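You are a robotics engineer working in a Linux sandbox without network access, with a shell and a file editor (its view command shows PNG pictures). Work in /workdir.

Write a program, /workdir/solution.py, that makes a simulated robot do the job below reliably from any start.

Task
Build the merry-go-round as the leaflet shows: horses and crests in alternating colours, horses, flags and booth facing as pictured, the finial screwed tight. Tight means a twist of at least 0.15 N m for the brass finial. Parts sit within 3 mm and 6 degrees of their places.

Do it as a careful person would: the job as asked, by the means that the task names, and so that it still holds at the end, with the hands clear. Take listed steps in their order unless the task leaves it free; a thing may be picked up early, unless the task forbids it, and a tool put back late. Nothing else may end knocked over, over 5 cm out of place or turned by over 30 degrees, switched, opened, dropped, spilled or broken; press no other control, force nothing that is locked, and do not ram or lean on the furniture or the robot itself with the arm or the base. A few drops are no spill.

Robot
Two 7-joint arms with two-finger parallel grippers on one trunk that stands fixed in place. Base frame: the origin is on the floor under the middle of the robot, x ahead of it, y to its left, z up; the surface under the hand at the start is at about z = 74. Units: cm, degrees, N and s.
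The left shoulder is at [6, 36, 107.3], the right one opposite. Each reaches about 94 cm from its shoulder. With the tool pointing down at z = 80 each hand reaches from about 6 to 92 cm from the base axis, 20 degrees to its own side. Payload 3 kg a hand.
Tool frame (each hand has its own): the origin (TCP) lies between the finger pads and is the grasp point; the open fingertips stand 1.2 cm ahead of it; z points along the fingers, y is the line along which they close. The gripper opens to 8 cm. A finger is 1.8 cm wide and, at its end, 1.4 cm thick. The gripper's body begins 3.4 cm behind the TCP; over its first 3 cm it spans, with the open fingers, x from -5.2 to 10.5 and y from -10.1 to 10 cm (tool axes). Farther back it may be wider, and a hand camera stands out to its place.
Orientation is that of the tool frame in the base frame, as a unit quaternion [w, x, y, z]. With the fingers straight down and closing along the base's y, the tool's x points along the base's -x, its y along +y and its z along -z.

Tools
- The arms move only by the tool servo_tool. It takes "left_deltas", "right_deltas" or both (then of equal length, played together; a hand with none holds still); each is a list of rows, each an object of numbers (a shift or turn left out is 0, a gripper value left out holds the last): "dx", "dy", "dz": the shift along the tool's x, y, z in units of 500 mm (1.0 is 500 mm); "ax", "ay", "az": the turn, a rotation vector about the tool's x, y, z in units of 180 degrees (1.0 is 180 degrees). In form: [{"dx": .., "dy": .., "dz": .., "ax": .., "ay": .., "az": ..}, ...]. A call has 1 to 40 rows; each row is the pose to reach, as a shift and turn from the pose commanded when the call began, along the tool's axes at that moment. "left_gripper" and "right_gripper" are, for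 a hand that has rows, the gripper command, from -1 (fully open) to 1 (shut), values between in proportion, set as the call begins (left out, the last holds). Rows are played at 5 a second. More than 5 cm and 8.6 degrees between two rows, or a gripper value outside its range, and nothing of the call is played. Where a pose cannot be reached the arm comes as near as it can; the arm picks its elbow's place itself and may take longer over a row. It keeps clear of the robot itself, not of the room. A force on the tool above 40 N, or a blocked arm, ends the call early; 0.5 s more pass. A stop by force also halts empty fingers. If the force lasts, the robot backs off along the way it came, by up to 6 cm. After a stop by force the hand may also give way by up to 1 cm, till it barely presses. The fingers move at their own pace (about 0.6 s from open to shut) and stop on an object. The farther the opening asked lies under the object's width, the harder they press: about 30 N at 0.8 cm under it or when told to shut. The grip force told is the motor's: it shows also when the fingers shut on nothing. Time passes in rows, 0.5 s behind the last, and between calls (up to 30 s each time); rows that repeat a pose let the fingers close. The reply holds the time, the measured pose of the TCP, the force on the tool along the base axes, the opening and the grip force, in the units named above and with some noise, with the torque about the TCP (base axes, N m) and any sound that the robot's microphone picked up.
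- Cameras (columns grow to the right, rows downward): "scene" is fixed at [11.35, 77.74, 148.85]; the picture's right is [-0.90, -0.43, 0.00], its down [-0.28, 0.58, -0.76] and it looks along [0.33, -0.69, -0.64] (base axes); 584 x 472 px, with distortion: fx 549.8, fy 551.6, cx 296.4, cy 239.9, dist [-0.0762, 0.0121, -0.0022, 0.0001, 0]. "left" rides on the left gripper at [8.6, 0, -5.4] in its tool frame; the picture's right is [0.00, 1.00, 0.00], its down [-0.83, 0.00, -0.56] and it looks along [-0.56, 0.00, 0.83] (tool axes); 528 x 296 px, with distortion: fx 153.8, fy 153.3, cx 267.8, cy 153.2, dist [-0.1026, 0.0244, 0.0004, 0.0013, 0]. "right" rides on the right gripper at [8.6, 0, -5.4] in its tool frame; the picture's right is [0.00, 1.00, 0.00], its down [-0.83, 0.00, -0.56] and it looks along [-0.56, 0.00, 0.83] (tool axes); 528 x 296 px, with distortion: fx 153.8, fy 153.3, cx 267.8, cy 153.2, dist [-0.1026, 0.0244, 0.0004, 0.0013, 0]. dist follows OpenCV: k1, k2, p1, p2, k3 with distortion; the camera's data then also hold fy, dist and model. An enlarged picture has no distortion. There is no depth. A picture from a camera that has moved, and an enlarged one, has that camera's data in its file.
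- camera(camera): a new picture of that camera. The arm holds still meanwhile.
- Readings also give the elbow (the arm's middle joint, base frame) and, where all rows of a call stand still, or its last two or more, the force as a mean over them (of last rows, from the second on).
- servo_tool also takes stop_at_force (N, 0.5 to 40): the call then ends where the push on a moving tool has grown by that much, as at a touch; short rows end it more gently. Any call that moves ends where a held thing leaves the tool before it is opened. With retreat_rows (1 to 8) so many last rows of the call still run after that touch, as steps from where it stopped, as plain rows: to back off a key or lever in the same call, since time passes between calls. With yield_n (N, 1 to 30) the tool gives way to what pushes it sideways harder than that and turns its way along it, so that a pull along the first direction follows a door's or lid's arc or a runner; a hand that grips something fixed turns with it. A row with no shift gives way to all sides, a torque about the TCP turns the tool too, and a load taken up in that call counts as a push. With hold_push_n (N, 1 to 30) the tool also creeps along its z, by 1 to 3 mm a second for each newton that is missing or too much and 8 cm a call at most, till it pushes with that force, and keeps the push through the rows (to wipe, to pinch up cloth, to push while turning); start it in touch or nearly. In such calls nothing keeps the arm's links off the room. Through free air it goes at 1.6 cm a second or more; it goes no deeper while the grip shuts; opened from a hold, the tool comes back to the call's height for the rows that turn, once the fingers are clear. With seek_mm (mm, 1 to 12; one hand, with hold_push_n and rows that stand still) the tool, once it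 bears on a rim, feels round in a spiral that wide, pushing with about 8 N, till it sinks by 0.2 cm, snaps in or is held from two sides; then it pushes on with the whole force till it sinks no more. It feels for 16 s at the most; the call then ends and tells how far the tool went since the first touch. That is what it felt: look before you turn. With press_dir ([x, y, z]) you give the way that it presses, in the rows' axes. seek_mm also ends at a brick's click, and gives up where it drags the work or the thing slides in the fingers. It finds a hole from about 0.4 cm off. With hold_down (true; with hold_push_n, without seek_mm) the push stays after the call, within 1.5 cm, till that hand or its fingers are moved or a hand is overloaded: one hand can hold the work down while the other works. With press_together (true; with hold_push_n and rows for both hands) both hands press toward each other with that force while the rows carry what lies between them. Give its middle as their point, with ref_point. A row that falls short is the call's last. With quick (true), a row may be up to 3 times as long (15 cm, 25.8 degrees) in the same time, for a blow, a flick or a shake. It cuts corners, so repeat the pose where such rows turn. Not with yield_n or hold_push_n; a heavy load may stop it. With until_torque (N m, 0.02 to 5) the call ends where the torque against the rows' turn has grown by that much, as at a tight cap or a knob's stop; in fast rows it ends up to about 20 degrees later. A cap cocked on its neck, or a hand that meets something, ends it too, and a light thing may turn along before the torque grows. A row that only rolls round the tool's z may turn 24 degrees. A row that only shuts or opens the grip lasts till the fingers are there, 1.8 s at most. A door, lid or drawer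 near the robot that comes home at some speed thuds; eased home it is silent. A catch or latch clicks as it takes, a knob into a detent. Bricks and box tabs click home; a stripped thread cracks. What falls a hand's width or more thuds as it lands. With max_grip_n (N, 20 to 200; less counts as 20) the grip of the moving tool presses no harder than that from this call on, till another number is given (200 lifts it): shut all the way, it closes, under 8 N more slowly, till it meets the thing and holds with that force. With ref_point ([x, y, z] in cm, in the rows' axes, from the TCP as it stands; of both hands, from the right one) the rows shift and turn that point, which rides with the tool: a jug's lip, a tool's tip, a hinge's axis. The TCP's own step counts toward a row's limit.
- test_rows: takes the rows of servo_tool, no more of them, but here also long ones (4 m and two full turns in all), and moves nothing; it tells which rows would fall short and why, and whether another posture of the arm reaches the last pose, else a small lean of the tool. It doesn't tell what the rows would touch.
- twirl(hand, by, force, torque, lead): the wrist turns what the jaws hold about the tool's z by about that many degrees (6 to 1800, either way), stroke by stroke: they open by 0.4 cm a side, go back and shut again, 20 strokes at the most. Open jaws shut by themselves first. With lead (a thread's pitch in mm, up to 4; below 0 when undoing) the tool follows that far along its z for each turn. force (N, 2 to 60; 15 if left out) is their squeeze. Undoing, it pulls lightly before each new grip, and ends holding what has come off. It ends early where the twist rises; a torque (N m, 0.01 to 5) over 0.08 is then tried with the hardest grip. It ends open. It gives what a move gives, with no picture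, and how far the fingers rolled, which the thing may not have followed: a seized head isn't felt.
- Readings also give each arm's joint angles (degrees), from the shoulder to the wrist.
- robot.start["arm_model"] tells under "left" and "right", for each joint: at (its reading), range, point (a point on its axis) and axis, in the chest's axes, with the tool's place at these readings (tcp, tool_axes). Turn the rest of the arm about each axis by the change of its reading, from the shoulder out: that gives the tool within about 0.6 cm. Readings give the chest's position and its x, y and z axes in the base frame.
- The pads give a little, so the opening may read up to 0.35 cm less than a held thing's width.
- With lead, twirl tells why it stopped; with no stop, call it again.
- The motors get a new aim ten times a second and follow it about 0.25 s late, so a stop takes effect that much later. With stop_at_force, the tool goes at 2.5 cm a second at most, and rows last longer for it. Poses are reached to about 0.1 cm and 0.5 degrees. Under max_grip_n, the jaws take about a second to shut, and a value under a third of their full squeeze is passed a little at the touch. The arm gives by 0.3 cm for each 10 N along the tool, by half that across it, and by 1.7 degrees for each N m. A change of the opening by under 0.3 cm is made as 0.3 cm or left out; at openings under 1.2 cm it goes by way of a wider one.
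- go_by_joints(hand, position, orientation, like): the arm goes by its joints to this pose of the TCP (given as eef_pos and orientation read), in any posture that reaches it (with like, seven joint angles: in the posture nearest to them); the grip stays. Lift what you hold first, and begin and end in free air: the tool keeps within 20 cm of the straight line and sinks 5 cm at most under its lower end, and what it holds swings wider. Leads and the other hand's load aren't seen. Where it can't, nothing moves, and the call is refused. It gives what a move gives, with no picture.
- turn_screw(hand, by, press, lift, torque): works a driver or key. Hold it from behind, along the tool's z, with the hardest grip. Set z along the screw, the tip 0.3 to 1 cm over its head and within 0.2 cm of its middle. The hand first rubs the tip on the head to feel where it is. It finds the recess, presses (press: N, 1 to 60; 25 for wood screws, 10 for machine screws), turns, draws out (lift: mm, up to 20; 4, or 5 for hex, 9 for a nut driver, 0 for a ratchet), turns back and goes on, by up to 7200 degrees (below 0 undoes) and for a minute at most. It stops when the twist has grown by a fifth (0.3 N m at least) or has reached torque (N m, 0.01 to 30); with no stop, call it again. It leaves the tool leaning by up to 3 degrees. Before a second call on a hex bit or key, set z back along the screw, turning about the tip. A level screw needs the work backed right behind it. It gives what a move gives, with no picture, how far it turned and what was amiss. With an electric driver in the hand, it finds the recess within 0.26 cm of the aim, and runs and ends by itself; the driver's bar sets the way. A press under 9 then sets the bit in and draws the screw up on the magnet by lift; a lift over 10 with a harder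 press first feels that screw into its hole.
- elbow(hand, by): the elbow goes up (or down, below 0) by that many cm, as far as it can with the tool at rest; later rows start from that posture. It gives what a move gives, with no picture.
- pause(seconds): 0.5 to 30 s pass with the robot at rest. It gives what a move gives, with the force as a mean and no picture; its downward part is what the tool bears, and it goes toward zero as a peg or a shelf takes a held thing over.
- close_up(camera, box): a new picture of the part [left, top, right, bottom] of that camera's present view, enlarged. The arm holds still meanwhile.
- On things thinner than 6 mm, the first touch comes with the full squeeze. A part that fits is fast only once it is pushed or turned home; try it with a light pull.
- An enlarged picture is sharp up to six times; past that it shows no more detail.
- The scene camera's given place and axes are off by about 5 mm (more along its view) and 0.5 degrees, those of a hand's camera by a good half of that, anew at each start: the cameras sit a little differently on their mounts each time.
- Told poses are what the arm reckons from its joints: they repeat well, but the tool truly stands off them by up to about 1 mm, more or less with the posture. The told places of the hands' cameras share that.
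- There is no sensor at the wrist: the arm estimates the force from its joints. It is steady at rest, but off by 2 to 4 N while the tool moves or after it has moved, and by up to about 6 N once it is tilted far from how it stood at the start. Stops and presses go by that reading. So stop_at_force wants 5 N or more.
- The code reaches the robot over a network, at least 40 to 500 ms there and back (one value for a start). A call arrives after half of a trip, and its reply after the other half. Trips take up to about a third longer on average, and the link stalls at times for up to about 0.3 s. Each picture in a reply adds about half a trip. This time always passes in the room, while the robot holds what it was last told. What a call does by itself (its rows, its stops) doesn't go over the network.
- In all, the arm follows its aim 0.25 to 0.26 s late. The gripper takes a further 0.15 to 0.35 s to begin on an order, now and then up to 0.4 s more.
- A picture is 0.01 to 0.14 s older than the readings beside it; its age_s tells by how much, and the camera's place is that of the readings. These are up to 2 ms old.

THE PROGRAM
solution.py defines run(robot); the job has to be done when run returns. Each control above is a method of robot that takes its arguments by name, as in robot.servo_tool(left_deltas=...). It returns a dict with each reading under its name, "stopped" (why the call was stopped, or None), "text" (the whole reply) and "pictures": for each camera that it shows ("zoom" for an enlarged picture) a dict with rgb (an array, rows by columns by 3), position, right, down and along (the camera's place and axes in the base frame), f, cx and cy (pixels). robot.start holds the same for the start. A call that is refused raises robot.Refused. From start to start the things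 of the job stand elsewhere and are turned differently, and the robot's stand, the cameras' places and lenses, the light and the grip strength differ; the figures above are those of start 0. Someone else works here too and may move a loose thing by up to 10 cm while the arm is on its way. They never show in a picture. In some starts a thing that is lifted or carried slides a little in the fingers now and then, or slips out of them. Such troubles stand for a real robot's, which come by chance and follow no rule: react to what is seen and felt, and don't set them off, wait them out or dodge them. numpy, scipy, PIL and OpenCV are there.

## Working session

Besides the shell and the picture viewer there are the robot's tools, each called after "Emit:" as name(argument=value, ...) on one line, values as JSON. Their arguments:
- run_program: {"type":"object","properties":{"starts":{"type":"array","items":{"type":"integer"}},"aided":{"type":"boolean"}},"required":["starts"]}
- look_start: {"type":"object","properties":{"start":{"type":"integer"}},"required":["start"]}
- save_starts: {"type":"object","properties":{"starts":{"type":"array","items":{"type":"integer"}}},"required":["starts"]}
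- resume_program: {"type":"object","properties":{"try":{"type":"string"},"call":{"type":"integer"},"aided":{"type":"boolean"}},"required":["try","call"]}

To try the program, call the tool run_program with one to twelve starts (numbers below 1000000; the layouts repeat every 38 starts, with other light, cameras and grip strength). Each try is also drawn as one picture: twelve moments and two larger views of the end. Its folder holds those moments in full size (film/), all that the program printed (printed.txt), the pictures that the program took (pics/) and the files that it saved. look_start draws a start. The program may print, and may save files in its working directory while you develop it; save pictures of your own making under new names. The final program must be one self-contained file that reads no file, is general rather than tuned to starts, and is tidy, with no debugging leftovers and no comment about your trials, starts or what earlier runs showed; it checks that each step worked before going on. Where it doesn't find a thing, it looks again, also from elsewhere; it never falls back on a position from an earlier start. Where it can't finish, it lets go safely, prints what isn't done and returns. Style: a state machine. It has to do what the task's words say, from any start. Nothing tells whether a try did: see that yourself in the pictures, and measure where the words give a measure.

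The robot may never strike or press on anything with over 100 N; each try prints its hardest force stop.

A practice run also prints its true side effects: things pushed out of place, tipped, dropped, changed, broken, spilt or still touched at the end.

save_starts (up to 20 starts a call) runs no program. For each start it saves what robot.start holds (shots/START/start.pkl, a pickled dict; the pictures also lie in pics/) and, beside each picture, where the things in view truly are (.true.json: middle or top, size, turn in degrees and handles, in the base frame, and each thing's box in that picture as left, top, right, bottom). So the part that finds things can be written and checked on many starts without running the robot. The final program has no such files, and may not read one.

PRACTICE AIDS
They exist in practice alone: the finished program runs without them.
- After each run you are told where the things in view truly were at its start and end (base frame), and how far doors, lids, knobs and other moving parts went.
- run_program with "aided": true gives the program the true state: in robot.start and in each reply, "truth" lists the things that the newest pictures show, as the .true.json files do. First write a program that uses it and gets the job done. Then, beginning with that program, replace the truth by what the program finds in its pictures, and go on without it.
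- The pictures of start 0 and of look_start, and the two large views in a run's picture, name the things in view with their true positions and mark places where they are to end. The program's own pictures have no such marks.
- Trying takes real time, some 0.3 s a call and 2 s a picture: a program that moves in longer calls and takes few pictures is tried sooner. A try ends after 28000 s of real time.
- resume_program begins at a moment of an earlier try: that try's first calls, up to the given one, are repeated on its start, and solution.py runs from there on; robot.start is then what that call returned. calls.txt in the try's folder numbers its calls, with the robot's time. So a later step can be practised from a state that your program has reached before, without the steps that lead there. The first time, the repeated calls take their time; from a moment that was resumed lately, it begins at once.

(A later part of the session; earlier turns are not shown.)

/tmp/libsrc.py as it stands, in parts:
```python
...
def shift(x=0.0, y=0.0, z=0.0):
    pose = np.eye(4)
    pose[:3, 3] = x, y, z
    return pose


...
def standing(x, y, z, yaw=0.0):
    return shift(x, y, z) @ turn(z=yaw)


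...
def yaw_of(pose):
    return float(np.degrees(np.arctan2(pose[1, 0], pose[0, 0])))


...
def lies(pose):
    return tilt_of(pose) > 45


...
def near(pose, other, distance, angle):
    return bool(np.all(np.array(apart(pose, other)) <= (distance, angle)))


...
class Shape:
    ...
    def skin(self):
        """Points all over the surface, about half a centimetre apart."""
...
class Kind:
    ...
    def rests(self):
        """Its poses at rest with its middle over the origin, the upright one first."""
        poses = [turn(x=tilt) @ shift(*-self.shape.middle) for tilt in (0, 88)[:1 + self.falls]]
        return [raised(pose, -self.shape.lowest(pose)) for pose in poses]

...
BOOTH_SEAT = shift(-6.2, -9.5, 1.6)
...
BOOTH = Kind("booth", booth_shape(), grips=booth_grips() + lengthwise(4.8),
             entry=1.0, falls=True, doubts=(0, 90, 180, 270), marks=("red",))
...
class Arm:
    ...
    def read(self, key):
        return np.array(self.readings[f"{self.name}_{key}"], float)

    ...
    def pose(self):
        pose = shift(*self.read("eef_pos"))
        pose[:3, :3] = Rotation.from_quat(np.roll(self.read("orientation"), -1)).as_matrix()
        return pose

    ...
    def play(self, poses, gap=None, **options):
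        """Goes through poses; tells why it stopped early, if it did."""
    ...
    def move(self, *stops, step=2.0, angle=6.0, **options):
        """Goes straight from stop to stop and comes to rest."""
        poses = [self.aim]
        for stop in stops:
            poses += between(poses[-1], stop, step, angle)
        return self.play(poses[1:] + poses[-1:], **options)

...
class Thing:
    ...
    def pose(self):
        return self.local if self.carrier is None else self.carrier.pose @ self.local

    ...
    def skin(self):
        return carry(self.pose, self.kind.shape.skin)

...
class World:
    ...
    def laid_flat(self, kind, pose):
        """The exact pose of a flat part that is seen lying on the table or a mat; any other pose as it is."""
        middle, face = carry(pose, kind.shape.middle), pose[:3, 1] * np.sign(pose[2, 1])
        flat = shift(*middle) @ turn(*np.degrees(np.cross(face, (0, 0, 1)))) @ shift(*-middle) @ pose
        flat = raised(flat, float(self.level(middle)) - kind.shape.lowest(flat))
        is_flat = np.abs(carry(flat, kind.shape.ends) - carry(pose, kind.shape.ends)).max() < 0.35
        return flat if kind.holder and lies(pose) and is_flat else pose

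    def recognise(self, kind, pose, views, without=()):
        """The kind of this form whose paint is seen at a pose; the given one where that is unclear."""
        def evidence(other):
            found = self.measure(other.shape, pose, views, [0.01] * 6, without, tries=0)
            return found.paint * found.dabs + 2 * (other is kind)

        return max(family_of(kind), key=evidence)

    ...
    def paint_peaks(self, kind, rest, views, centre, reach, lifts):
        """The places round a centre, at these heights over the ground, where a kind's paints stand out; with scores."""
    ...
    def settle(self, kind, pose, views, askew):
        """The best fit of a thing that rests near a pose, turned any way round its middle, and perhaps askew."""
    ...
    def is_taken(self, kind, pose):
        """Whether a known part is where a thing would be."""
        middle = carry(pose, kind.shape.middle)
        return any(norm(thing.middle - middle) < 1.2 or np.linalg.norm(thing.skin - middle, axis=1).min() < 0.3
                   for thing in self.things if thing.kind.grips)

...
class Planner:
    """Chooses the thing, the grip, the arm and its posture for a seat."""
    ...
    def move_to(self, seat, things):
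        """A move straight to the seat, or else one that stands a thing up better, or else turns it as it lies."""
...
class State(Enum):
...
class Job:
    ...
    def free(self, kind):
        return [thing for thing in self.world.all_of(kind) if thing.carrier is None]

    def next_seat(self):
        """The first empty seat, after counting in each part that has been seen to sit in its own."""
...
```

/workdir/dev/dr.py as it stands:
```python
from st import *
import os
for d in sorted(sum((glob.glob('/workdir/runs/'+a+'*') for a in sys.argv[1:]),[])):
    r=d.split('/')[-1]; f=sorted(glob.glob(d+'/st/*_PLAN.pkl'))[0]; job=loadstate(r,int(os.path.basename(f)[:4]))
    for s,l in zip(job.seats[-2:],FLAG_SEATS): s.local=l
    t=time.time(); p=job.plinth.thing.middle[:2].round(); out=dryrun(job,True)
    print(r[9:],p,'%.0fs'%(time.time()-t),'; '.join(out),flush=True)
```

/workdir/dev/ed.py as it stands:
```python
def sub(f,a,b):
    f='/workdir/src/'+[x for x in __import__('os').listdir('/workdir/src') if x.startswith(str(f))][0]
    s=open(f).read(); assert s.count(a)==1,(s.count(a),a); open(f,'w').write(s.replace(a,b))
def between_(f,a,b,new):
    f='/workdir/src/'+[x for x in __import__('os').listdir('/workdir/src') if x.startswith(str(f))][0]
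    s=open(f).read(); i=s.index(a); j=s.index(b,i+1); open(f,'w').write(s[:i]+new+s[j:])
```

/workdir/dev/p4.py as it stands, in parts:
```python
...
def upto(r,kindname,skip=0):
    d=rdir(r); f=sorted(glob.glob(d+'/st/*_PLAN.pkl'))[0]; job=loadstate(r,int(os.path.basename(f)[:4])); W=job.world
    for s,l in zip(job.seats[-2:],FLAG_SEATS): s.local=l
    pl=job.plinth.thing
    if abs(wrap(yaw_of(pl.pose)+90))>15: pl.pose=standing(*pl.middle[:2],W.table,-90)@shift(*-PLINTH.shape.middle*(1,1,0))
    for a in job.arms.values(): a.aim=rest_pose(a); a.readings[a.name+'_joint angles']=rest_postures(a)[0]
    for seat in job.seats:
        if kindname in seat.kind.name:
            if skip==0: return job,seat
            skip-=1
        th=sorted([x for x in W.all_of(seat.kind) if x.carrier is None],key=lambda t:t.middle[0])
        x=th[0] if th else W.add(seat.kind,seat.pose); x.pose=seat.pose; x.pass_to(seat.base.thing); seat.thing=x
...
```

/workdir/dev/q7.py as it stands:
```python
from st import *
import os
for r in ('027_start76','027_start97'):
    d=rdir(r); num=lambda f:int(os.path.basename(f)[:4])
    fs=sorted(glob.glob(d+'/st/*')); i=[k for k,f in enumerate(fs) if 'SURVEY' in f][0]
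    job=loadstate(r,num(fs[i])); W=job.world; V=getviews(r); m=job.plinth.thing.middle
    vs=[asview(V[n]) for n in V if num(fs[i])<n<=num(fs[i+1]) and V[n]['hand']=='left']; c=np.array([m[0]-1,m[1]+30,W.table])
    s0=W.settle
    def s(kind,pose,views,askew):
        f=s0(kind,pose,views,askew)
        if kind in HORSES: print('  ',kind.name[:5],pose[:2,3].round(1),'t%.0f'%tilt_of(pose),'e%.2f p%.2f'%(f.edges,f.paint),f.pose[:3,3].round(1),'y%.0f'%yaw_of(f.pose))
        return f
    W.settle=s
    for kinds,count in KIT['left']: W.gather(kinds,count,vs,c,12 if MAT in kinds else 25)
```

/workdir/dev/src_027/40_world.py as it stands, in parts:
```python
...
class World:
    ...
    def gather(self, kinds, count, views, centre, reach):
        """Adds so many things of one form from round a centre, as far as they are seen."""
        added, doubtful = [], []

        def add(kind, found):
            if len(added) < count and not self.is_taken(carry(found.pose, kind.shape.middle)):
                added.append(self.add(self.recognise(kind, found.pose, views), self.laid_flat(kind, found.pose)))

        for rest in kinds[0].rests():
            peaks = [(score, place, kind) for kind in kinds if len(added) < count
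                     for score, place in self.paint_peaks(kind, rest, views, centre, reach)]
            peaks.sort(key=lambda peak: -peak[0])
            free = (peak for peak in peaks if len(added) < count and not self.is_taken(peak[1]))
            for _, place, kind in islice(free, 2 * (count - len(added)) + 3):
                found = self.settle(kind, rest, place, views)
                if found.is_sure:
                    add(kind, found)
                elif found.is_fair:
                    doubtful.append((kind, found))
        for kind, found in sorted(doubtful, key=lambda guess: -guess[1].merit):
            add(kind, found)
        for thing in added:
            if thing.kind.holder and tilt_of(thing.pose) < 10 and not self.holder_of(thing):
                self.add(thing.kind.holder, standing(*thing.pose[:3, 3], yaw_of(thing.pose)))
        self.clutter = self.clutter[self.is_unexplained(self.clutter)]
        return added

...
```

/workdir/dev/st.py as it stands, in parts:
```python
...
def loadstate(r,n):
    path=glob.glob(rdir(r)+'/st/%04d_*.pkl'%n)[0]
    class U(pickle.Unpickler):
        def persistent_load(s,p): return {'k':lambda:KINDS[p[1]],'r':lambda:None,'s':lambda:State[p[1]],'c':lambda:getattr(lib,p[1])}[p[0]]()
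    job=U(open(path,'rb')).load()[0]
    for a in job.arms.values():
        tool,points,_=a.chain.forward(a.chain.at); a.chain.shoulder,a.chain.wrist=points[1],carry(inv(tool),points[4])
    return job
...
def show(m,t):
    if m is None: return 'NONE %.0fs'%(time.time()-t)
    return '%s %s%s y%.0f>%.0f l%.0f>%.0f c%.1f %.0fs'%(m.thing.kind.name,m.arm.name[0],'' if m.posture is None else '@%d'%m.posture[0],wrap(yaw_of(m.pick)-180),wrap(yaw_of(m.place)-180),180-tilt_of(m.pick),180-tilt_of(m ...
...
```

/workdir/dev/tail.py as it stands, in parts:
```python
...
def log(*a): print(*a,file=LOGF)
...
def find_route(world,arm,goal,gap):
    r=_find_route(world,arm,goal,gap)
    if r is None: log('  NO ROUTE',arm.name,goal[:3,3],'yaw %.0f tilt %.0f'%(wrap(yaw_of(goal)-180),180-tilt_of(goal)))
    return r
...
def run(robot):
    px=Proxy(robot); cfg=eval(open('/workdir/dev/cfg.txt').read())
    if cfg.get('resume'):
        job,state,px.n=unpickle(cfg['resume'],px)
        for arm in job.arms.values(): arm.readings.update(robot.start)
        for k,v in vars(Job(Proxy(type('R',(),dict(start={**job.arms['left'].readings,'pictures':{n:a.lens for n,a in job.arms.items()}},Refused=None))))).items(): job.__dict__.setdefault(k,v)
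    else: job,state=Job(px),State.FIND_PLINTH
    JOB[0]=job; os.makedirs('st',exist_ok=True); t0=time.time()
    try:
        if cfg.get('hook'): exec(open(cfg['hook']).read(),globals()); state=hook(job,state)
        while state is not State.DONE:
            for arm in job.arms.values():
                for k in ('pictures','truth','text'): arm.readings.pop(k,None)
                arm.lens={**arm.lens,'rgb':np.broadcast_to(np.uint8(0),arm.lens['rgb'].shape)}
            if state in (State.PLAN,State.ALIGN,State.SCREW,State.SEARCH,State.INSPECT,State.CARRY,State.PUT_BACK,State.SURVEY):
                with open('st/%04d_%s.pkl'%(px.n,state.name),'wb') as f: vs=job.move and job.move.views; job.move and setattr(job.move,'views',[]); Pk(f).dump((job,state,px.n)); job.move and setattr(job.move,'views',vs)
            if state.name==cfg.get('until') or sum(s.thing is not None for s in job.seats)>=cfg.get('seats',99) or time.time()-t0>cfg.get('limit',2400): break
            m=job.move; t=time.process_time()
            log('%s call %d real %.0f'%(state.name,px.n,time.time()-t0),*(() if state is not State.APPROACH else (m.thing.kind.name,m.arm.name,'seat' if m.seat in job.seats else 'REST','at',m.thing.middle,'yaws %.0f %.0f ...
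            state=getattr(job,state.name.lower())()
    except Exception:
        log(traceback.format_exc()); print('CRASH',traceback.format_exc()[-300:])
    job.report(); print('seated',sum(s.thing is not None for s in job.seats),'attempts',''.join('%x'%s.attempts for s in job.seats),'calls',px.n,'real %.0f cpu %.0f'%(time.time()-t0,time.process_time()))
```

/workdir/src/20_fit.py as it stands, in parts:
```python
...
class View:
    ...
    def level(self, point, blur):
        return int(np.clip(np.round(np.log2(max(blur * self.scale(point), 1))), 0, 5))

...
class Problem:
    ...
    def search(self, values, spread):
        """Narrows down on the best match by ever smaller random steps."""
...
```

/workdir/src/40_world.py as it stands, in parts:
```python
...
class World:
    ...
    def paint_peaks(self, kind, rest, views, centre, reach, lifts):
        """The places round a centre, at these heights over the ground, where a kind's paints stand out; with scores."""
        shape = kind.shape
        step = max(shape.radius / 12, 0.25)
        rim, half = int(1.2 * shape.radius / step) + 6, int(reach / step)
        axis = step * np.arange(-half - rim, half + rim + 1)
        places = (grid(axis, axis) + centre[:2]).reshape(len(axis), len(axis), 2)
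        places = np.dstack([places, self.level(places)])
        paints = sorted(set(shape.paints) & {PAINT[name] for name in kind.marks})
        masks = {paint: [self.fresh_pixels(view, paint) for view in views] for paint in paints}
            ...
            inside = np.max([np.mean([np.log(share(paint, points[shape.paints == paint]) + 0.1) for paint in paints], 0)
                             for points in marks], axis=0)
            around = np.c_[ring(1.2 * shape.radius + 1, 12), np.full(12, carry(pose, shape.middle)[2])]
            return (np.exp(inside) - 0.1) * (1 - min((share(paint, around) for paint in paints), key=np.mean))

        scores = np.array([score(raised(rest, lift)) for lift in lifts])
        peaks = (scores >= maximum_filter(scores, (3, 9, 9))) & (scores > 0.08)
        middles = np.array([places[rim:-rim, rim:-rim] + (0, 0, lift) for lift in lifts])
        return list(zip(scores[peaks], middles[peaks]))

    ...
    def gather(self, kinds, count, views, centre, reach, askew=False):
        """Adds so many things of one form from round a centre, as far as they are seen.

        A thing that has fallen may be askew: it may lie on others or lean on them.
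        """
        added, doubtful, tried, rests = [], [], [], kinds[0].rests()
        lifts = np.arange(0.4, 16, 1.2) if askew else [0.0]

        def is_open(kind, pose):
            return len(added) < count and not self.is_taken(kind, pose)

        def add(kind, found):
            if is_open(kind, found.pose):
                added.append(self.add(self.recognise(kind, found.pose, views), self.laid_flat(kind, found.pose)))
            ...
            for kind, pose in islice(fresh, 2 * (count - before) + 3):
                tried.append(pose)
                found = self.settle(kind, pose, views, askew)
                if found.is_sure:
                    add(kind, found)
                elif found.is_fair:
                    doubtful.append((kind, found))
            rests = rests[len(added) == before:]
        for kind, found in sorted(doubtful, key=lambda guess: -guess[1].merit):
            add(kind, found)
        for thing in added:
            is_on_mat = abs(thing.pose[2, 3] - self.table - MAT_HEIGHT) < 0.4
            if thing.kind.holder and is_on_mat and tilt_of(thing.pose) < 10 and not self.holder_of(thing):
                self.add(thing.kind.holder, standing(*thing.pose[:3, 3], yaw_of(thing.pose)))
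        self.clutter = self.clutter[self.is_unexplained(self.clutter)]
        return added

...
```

```bash
cat /tmp/bash_jobs.1000/dffdfc5c2e2f/stdout /tmp/bash_jobs.1000/dffdfc5c2e2f/stderr; cd /workdir/dev; sed -i 's/    for s,l in zip(job.seats\[-2:\],FLAG_SEATS): s.local=l/    for s,l in zip(job.seats[-3:],(BOOTH_SEAT,*FLAG_SEATS)): s.local=l/' dr.py; sed -i 's/^    for a in job.arms.values():$/    for a in job.arms.values():\n        a.__dict__.setdefault("load",None)/' st.py; cat > q9.py <<'E'
from st import *
from p4 import upto
for r in sys.argv[1:]:
    job,seat=upto(r,'booth'); seat.local=BOOTH_SEAT; out=[]
    for k in range(3):
        t=time.time(); m=Planner(job.world,job.arms.values(),[]).move_to(seat,job.free(BOOTH)); out.append(show(m,t)+(' w%.1f'%m.grip.width if m else ''))
        if m is None or m.seat is seat: break
        m.thing.pose=m.seat.pose if lies(m.seat.pose) else standing(*m.seat.pose[:2,3],job.world.level(m.seat.pose[:3,3]),yaw_of(m.seat.pose))
    print(r[9:],out,flush=True)
E
python q9.py 027_start{76,78,81,84,85,86,92,96,98} 026_start{50,52}
```

```text
026_start50 59s ['new mat [58. 28. 75.] t0', 'new booth [ 47. -35.  77.] t0']
026_start52 55s ['new flag [ 38. -49.  78.] t0']
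026_start57 74s ['white horse 5/6']
026_start59 46s ['new booth [ 52. -37.  77.] t0', 'finial 0/1']
027_start97 30s ['finial 0/1']
027_start98 34s ['new finial [ 43. -19.  75.] t88']
026_start43 62s ['new mat [47. 35. 74.] t0']
027_start76 58s ['new blue crest [ 34. -26.  76.] t0']
027_start79 57s ['new booth [ 41. -30.  77.] t0']
11 /tmp/sv1.txt
76 ['booth r@-93 y-120>0 l30>30 c3.1 4s w2.6']
78 ['booth r y89>-90 l0>0 c5.2 9s w2.0', 'booth r y0>0 l30>30 c2.4 0s w2.6']
81 ['booth r y11>60 l28>60 c9.5 26s w3.0', 'booth r@-93 y60>0 l30>30 c3.1 2s w2.6']
84 ['booth r y14>44 l2>2 c0.6 5s w4.8', 'booth r y134>90 l48>40 c9.2 9s w2.6', 'booth r y-90>0 l30>30 c3.3 2s w2.6']
85 ['booth r y75>0 l30>30 c2.6 1s w3.0']
86 ['booth r@66 y-20>120 l33>55 c8.9 18s w2.6', 'booth r y120>-14 l30>30 c2.8 0s w2.6']
92 ['booth r@59 y-7>-90 l28>60 c8.5 12s w2.4', 'booth r y0>-6 l30>30 c2.4 0s w2.6']
96 ['booth r y52>-180 l55>55 c4.5 2s w2.6']
98 ['booth r y94>-30 l0>0 c5.0 8s w2.0', 'booth r y60>0 l30>30 c2.5 0s w2.6']
50 ['booth r y93>-30 l1>0 c5.0 6s w2.0', 'booth r y60>0 l30>30 c2.4 0s w2.6']
52 ['booth r@-93 y-80>0 l31>30 c3.3 3s w2.6']
```

```bash
cd /workdir/dev; grep -A6 -m1 'gather white horse' ../runs/026_start57/log.txt | cut -c1-70; sed -i "s/for r in ('027_start76','027_start97'):/for r in sys.argv[1:]:/; s/    s0=W.settle/    W.all_of(LEAFLET)[0].pose=loadstate(r,num(fs[i+1])).world.all_of(LEAFLET)[0].pose; s0=W.settle/" q7.py; python q7.py 026_start57 | head -14
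```

```text
  gather white horse 6/6 10s
       brown horse [65.57 21.89 78.48] yaw -86 tilt 1 
       white horse [74.76 22.57 78.43] yaw -84 tilt 1 
       white horse [70.11 22.23 78.47] yaw -86 tilt 0 
       white horse [56.32 40.24 78.51] yaw -84 tilt 0 
       brown horse [51.14 39.86 78.52] yaw -86 tilt 0 
       brown horse [51.66 32.89 78.52] yaw -85 tilt 0 
   brown [65.2 22. ] t0 e0.73 p0.77 [65.6 21.9 74.6] y-85
   white [74.4 22.6] t0 e0.70 p0.53 [74.7 22.6 74.5] y-87
   white [69.8 22.3] t0 e0.73 p0.59 [70.1 22.3 74.5] y-86
   white [56.3 40.4] t0 e0.75 p0.49 [56.3 40.3 74.6] y-86
   white [50.4 32.8] t0 e0.52 p0.31 [51.1 32.9 74.7] y-73
   white [51. 40.] t0 e0.78 p0.20 [51.2 39.9 74.6] y-86
   white [60.9 22.6] t0 e0.22 p0.49 [61.2 22.6 74.7] y85
   white [48.7 38.1] t0 e0.32 p0.40 [48.6 38.  74.7] y94
   white [53.  38.1] t0 e0.29 p0.41 [52.8 38.2 74.8] y119
   white [62.5 20. ] t0 e0.19 p0.43 [62.5 20.7 74.7] y-133
   white [62.5 25.9] t0 e0.17 p0.52 [62.9 25.6 74.7] y-159
   white [70.8 25.9] t0 e0.26 p0.44 [70.6 25.8 74.6] y-95
   white [50.7 28.5] t0 e0.21 p0.45 [49.4 27.7 74.6] y94
   white [60.6 29.8] t0 e0.15 p0.50 [60.7 28.9 74.7] y174
```

```bash
cd /workdir/dev; python - <<'E'
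from ed import *
between_(40,"        added, doubtful, tried, rests = ","        for kind, found in sorted(doubtful",'''        added, doubtful = [], []
        lifts = np.arange(0.4, 16, 1.2) if askew else [0.0]

        def add(kind, found):
            if len(added) < count and not self.is_taken(kind, found.pose):
                added.append(self.add(self.recognise(kind, found.pose, views), self.laid_flat(kind, found.pose)))

        for rest, kind in product(kinds[0].rests(), kinds):
            tried, misses, peaks = [], 0, None
            while len(added) < count and misses < 5:
                peaks = peaks or iter(self.paint_peaks(kind, rest, views, centre, reach, lifts))
                pose = next((pose for pose in peaks if not self.is_taken(kind, pose)
                             and not any(near(pose, other, 0.7, 1) for other in tried)), None)
                if pose is None:
                    break
                tried.append(pose)
                found = self.settle(kind, pose, views, askew)
                if found.is_sure and not self.is_taken(kind, found.pose):
                    add(kind, found)
                    peaks = None
                else:
                    misses += 0.5 if found.is_fair else 1
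                    doubtful += [(kind, found)] * bool(found.is_fair)
''')
sub(40,'''"""The places round a centre, at these heights over the ground, where a kind's paints stand out; with scores."""''','''"""Poses round a centre, so high over the ground, at which a kind's paints stand out; the likeliest first."""''')
sub(40,"return list(zip(scores[peaks], middles[peaks]))","return [shift(*place) @ rest for place in middles[peaks][np.argsort(-scores[peaks])]]")
E
cat >> tail.py <<'E'
# ---- deliberate drops
CFG=eval(open('/workdir/dev/cfg.txt').read()); STATE=['']; DROPS=[None]
_fly=Job.fly
def fly(self,arm,goal,gap=None):
    if DROPS[0] is None:
        import re; m=re.search(r'start(\d+)',os.getcwd()); log('  cwd',os.getcwd()) if not m else 0
        DROPS[0]=dict(CFG.get('drops',{}).get(int(m[1]) if m else -1,{}))
    k=self.seats.index(self.move.seat) if self.move and self.move.seat in self.seats else None
    if arm.load and k in DROPS[0] and STATE[0]=='CARRY':
        route=find_route(self.world,arm,goal,arm.gap)
        if route:
            share=DROPS[0].pop(k); arm.play(route[:max(1,int(share*len(route)))]); log('  DROP',arm.load.kind.name,arm.load.middle,'over',arm.load.skin[:,2].min()-self.world.table)
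            arm.play([arm.aim],gap=arm.gap+1.0); arm.play([arm.aim]*2,gap=0.0)
    return _fly(self,arm,goal,gap)
Job.fly=fly
E
python - <<'E'
s=open('/workdir/dev/tail.py').read()
s=s.replace("            state=getattr(job,state.name.lower())()\n","""            STATE[0]=state.name
            if state is State.PLAN and cfg.get('skip'):
                q=job.next_seat()
                if q and q.attempts>=cfg['skip'] and (q.kind.holder or q.kind is BOOTH): log('  SKIP',q.kind.name); print('SKIP',q.kind.name); job.seats.remove(q); job.missing=[]
            try: state=getattr(job,state.name.lower())()
            except Dropped: state=State.RECOVER
""")
s=s.replace("State.PUT_BACK,State.SURVEY)","State.PUT_BACK,State.SURVEY,State.RECOVER)")
open('/workdir/dev/tail.py','w').write(s)
E
(timeout 560 python sv.py 027_start7 027_start81 026_start43 > /tmp/sv1.txt 2>&1 &) ; timeout 560 python sv.py 027_start9[278] 026_start5[47] 2>&1 | cut -c1-200; sleep 5; cat /tmp/sv1.txt | cut -c1-200
```

```text
026_start54 46s []
026_start57 67s []
027_start92 45s []
027_start97 40s ['finial 0/1']
027_start98 52s []
026_start43 46s []
027_start76 65s ['new blue crest [ 34. -26.  76.] t0']
027_start78 43s []
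027_start79 48s []
027_start81 48s []
```

```bash
cd /workdir; cat src/*.py dev/tail.py > solution.py; echo "{'seats':2,'limit':900,'drops':{23:{1:0.35},25:{1:0.6}}}" > dev/cfg.txt; python -m pyflakes solution.py 2>/dev/null | head
```

```text
(no output)
```

Emit:
run_program(starts=[23,25])

```text
start 23: the program ran to its end; ended at 241 s after 157 calls; force stops 0; side effects: none; picture: runs/029_start23/film.png
truly, at the start (base frame, cm): fairground plinth middle [57.0, 7.3, 76.9], turned 61.0 degrees; round platform middle [72.3, 42.4, 75.8], turned -163.0 degrees; carousel horse middle [52.5, 47.8, 78.6], turned -91.0 degrees; carousel horse middle [47.2, 40.9, 78.6], turned -91.0 degrees; carousel horse middle [69.2, 28.6, 78.6], turned -91.0 degrees; carousel horse middle [47.3, 47.9, 78.6], turned -91.0 degrees; carousel horse middle [64.6, 28.7, 78.6], turned -91.0 degrees; carousel horse middle [60.0, 28.7, 78.6], turned -91.0 degrees; centre column middle [53.5, -24.7, 80.3], turned 10.0 degrees; upper deck middle [73.7, -30.3, 75.5], turned -98.0 degrees; painted crest middle [47.5, -13.2, 76.3], turned -90.0 degrees; painted crest middle [52.1, -13.2, 76.3], turned -90.0 degrees; painted crest middle [61.3, -13.2, 76.3], turned -90.0 degrees; painted crest middle [56.7, -13.2, 76.3], turned -90.0 degrees; painted crest middle [65.9, -13.2, 76.3], turned -90.0 degrees; painted crest middle [70.5, -13.2, 76.3], turned -90.0 degrees
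truly, at the end (base frame, cm): fairground plinth middle [57.0, 7.4, 76.9], turned -90.0 degrees; round platform middle [58.7, 7.3, 77.3], turned -150.0 degrees; carousel horse middle [52.5, 47.8, 78.6], turned -91.0 degrees; carousel horse middle [47.2, 40.9, 78.6], turned -91.0 degrees; carousel horse middle [69.2, 28.6, 78.6], turned -91.0 degrees; carousel horse middle [47.3, 47.9, 78.6], turned -91.0 degrees; carousel horse middle [53.3, 7.3, 80.7], turned -90.0 degrees; carousel horse middle [60.0, 28.7, 78.6], turned -91.0 degrees; centre column middle [53.5, -24.7, 80.3], turned 10.0 degrees; upper deck middle [73.7, -30.3, 75.5], turned -98.0 degrees; painted crest middle [47.5, -13.2, 76.3], turned -90.0 degrees; painted crest middle [52.1, -13.2, 76.3], turned -90.0 degrees; painted crest middle [61.3, -13.2, 76.3], turned -90.0 degrees; painted crest middle [56.7, -13.2, 76.3], turned -90.0 degrees; painted crest middle [65.9, -13.2, 76.3], turned -90.0 degrees; painted crest middle [70.5, -13.2, 76.3], turned -90.0 degrees
Not done: brown horse, white horse, brown horse, white horse, brown horse, column, upper deck, blue crest, teal crest, blue crest, teal crest, blue crest, teal crest, canopy, finial, booth, flag, flag
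seated 2 attempts 22100000000000000000 calls 157 real 188 cpu 38

start 25: the program ran to its end; ended at 287 s after 166 calls; force stops 0; side effects: none; picture: runs/029_start25/film.png
truly, at the start (base frame, cm): fairground plinth middle [61.8, 7.4, 76.9], turned 5.0 degrees; round platform middle [70.0, 48.9, 75.8], turned -115.0 degrees; carousel horse middle [53.3, 48.0, 78.6], turned -97.0 degrees; carousel horse middle [47.3, 41.6, 78.6], turned -97.0 degrees; carousel horse middle [68.0, 27.2, 78.6], turned -97.0 degrees; carousel horse middle [48.1, 48.6, 78.6], turned -97.0 degrees; carousel horse middle [63.4, 27.7, 78.6], turned -97.0 degrees; carousel horse middle [58.8, 28.2, 78.6], turned -97.0 degrees; centre column middle [54.3, -18.9, 80.3], turned -108.0 degrees; upper deck middle [69.7, -26.7, 75.5], turned 24.0 degrees; painted crest middle [47.0, -11.8, 76.3], turned -86.0 degrees; painted crest middle [51.6, -11.5, 76.3], turned -86.0 degrees; painted crest middle [60.7, -10.9, 76.3], turned -86.0 degrees; painted crest middle [56.1, -11.2, 76.3], turned -86.0 degrees; painted crest middle [65.3, -10.6, 76.3], turned -86.0 degrees; painted crest middle [69.9, -10.3, 76.3], turned -86.0 degrees
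truly, at the end (base frame, cm): fairground plinth middle [57.7, 7.5, 76.9], turned -91.0 degrees; round platform middle [59.4, 7.5, 77.3], turned -91.0 degrees; carousel horse middle [53.3, 48.0, 78.6], turned -97.0 degrees; carousel horse middle [47.3, 41.6, 78.6], turned -97.0 degrees; carousel horse middle [54.0, 7.5, 80.7], turned -91.0 degrees; carousel horse middle [48.1, 48.6, 78.6], turned -97.0 degrees; carousel horse middle [53.3, 18.8, 75.3], turned -174.0 degrees; carousel horse middle [58.8, 28.2, 78.6], turned -97.0 degrees; centre column middle [54.3, -18.9, 80.3], turned -108.0 degrees; upper deck middle [69.7, -26.7, 75.5], turned 24.0 degrees; painted crest middle [47.0, -11.8, 76.3], turned -86.0 degrees; painted crest middle [51.6, -11.5, 76.3], turned -86.0 degrees; painted crest middle [60.7, -10.9, 76.3], turned -86.0 degrees; painted crest middle [56.1, -11.2, 76.3], turned -86.0 degrees; painted crest middle [65.3, -10.6, 76.3], turned -86.0 degrees; painted crest middle [69.9, -10.3, 76.3], turned -86.0 degrees
Not done: brown horse, white horse, brown horse, white horse, brown horse, column, upper deck, blue crest, teal crest, blue crest, teal crest, blue crest, teal crest, canopy, finial, booth, flag, flag
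seated 2 attempts 22100000000000000000 calls 166 real 240 cpu 72
```

```bash
cd /workdir; for r in 23 25; do awk '/DROP/{f=1} f' runs/029_start$r/log.txt | grep -v '^  #.*servo_tool.*\] *$' | grep -vE '^(PLAN|CARRY|ALIGN|INSERT|RELEASE|CHECK|LIFT|GRASP) |fit (plinth|platform)' | cut -c1-150 | head -24; echo; done
```

```text
  DROP white horse [62.33 24.39 84.04] over 6.180680116867649
RECOVER call 118 real 149
SEARCH call 119 real 149
    fit white horse v[122, 123, 126, 127, 130, 131, 134, 135] s0.60 e 0.79 p 0.60 n  552 d [ 0.02 -0.03  0.47  0.02  0.07 -0.46]  0.9s
    fit white horse v[122, 123, 126, 127, 130, 131, 134, 135] s0.60 e 0.86 p 0.61 n  531 d [-0.02  0.04 -0.04  0.08  0.38 -1.8 ]  0.3s
    fit brown horse v[122, 123, 126, 127, 130, 131, 134, 135] s0.60 e 0.84 p 0.83 n  583 d [-0.03  0.06 -0.01  0.09 -0.03 -0.3 ]  0.3s
  gather white horse 0/0 0s
  gather white horse 0/0 0s
APPROACH call 135 real 162 white horse left seat at [62.33 24.31 78.32] yaws -1 -0 leans 0 0 cost 2.04 [ -7.1  -14.68 -11.09 142.53  -3.5   51.94 -15.
  #138 go_by_joints l rows 0 t 213 pos [ 47.96  50.02 101.98] F [-1.4 -1.1 -0.1] gap 8.0 gf 0.1 J [ -8 -14 -10 142  -3  52 -16]  
    fit white horse v[141] s0.60 e 0.84 p 0.59 n  445 d [-0.04  0.03  0.25 -0.06  0.26  0.44]  0.2s
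    fit white horse v[143] s0.20 e 0.88 p 0.59 n  370 d [ 0.02 -0.01 -0.   -0.03 -0.07 -0.1 ]  0.1s
    fit white horse v[147] s0.08 e 0.88 p 0.57 n  313 d [ 0.02 -0.   -0.   -0.1   0.04  0.13]  0.1s
    fit white horse v[150] s0.08 e 0.86 p 0.64 n  231 d [ 0.02 -0.    0.   -0.07 -0.02 -0.06]  0.1s
    fit white horse v[152] s0.08 e 0.89 p 0.65 n  236 d [ 0.02 -0.01 -0.01 -0.05  0.07 -0.02]  0.1s
    fit white horse v[157] s0.15 e 0.90 p 0.59 n  283 d [ 0.02 -0.04 -0.01 -0.01 -0.33 -0.05]  0.1s

  DROP white horse [57.52 14.94 84.14] over 6.257466955872104
RECOVER call 115 real 152
SEARCH call 116 real 153
    fit white horse v[119, 120, 123, 124, 127, 128, 131, 132] s0.60 e 0.34 p 0.06 n  583 BAD d [-1.69  1.28 -0.05 -0.4   0.1  11.39]  1.0s
    fit brown horse v[119, 120, 123, 124, 127, 128, 131, 132] s0.60 e 0.75 p 0.79 n  583 d [-0.19 -0.1  -0.18 -0.11 -0.13 -2.13]  0.3s
  gather white horse 1/1 13s
       white horse [53.38 18.77 74.98] yaw -169 tilt 89 
    fit white horse v[135, 138] s0.60 e 0.31 p 0.73 n  768 BAD d [ 0.18  0.03  0.08 -0.78  0.04  5.17]  0.3s
  gather white horse 1/1 16s
       white horse [53.38 18.63 75.16] yaw -173 tilt 106 
    fit white horse v[141, 144] s0.60 e 0.75 p 0.72 n  701 d [-0.01  0.15  0.12 -0.24  0.   -0.43]  0.3s
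APPROACH call 144 real 213 white horse left seat at [68.16 27.24 78.67] yaws -4 -0 leans 0 0 cost 2.18 [ -7.13 -14.7  -11.11 142.58  -3.51  51.91 -15.
  #147 go_by_joints l rows 0 t 258 pos [ 48.07  50.01 101.98] F [-0.1 -1.2 -0.1] gap 7.99 gf 0.0 J [ -7 -14 -11 142  -4  52 -16]  
    fit white horse v[150] s0.60 e 0.87 p 0.72 n  418 d [-0.14 -0.15  0.01 -0.44 -0.03 -1.73]  0.2s
    fit white horse v[152] s0.20 e 0.90 p 0.72 n  357 d [ 0.    0.05 -0.03  0.02  0.01  0.  ]  0.1s
    fit white horse v[156] s0.08 e 0.88 p 0.70 n  319 d [ 0.   -0.   -0.01 -0.07  0.    0.25]  0.1s
    fit white horse v[159] s0.08 e 0.83 p 0.62 n  229 d [ 0.01 -0.   -0.01 -0.03  0.04  0.01]  0.1s
    fit white horse v[161] s0.08 e 0.88 p 0.65 n  241 d [ 0.02 -0.01 -0.01 -0.06 -0.04  0.07]  0.1s
    fit white horse v[166] s0.15 e 0.91 p 0.63 n  286 d [ 0.02  0.01  0.05 -0.09  0.04 -0.18]  0.1s
```

```bash
cd /workdir; echo "{'limit':3600,'skip':8,'drops':{61:{2:0.5,10:0.3},63:{1:0.6,18:0.3},26:{7:0.3,17:0.4},27:{0:0.4,11:0.6},28:{16:0.3,19:0.6},29:{8:0.3,15:0.3},30:{5:0.92,13:0.9}}}" > dev/cfg.txt
```

```text
(no output)
```

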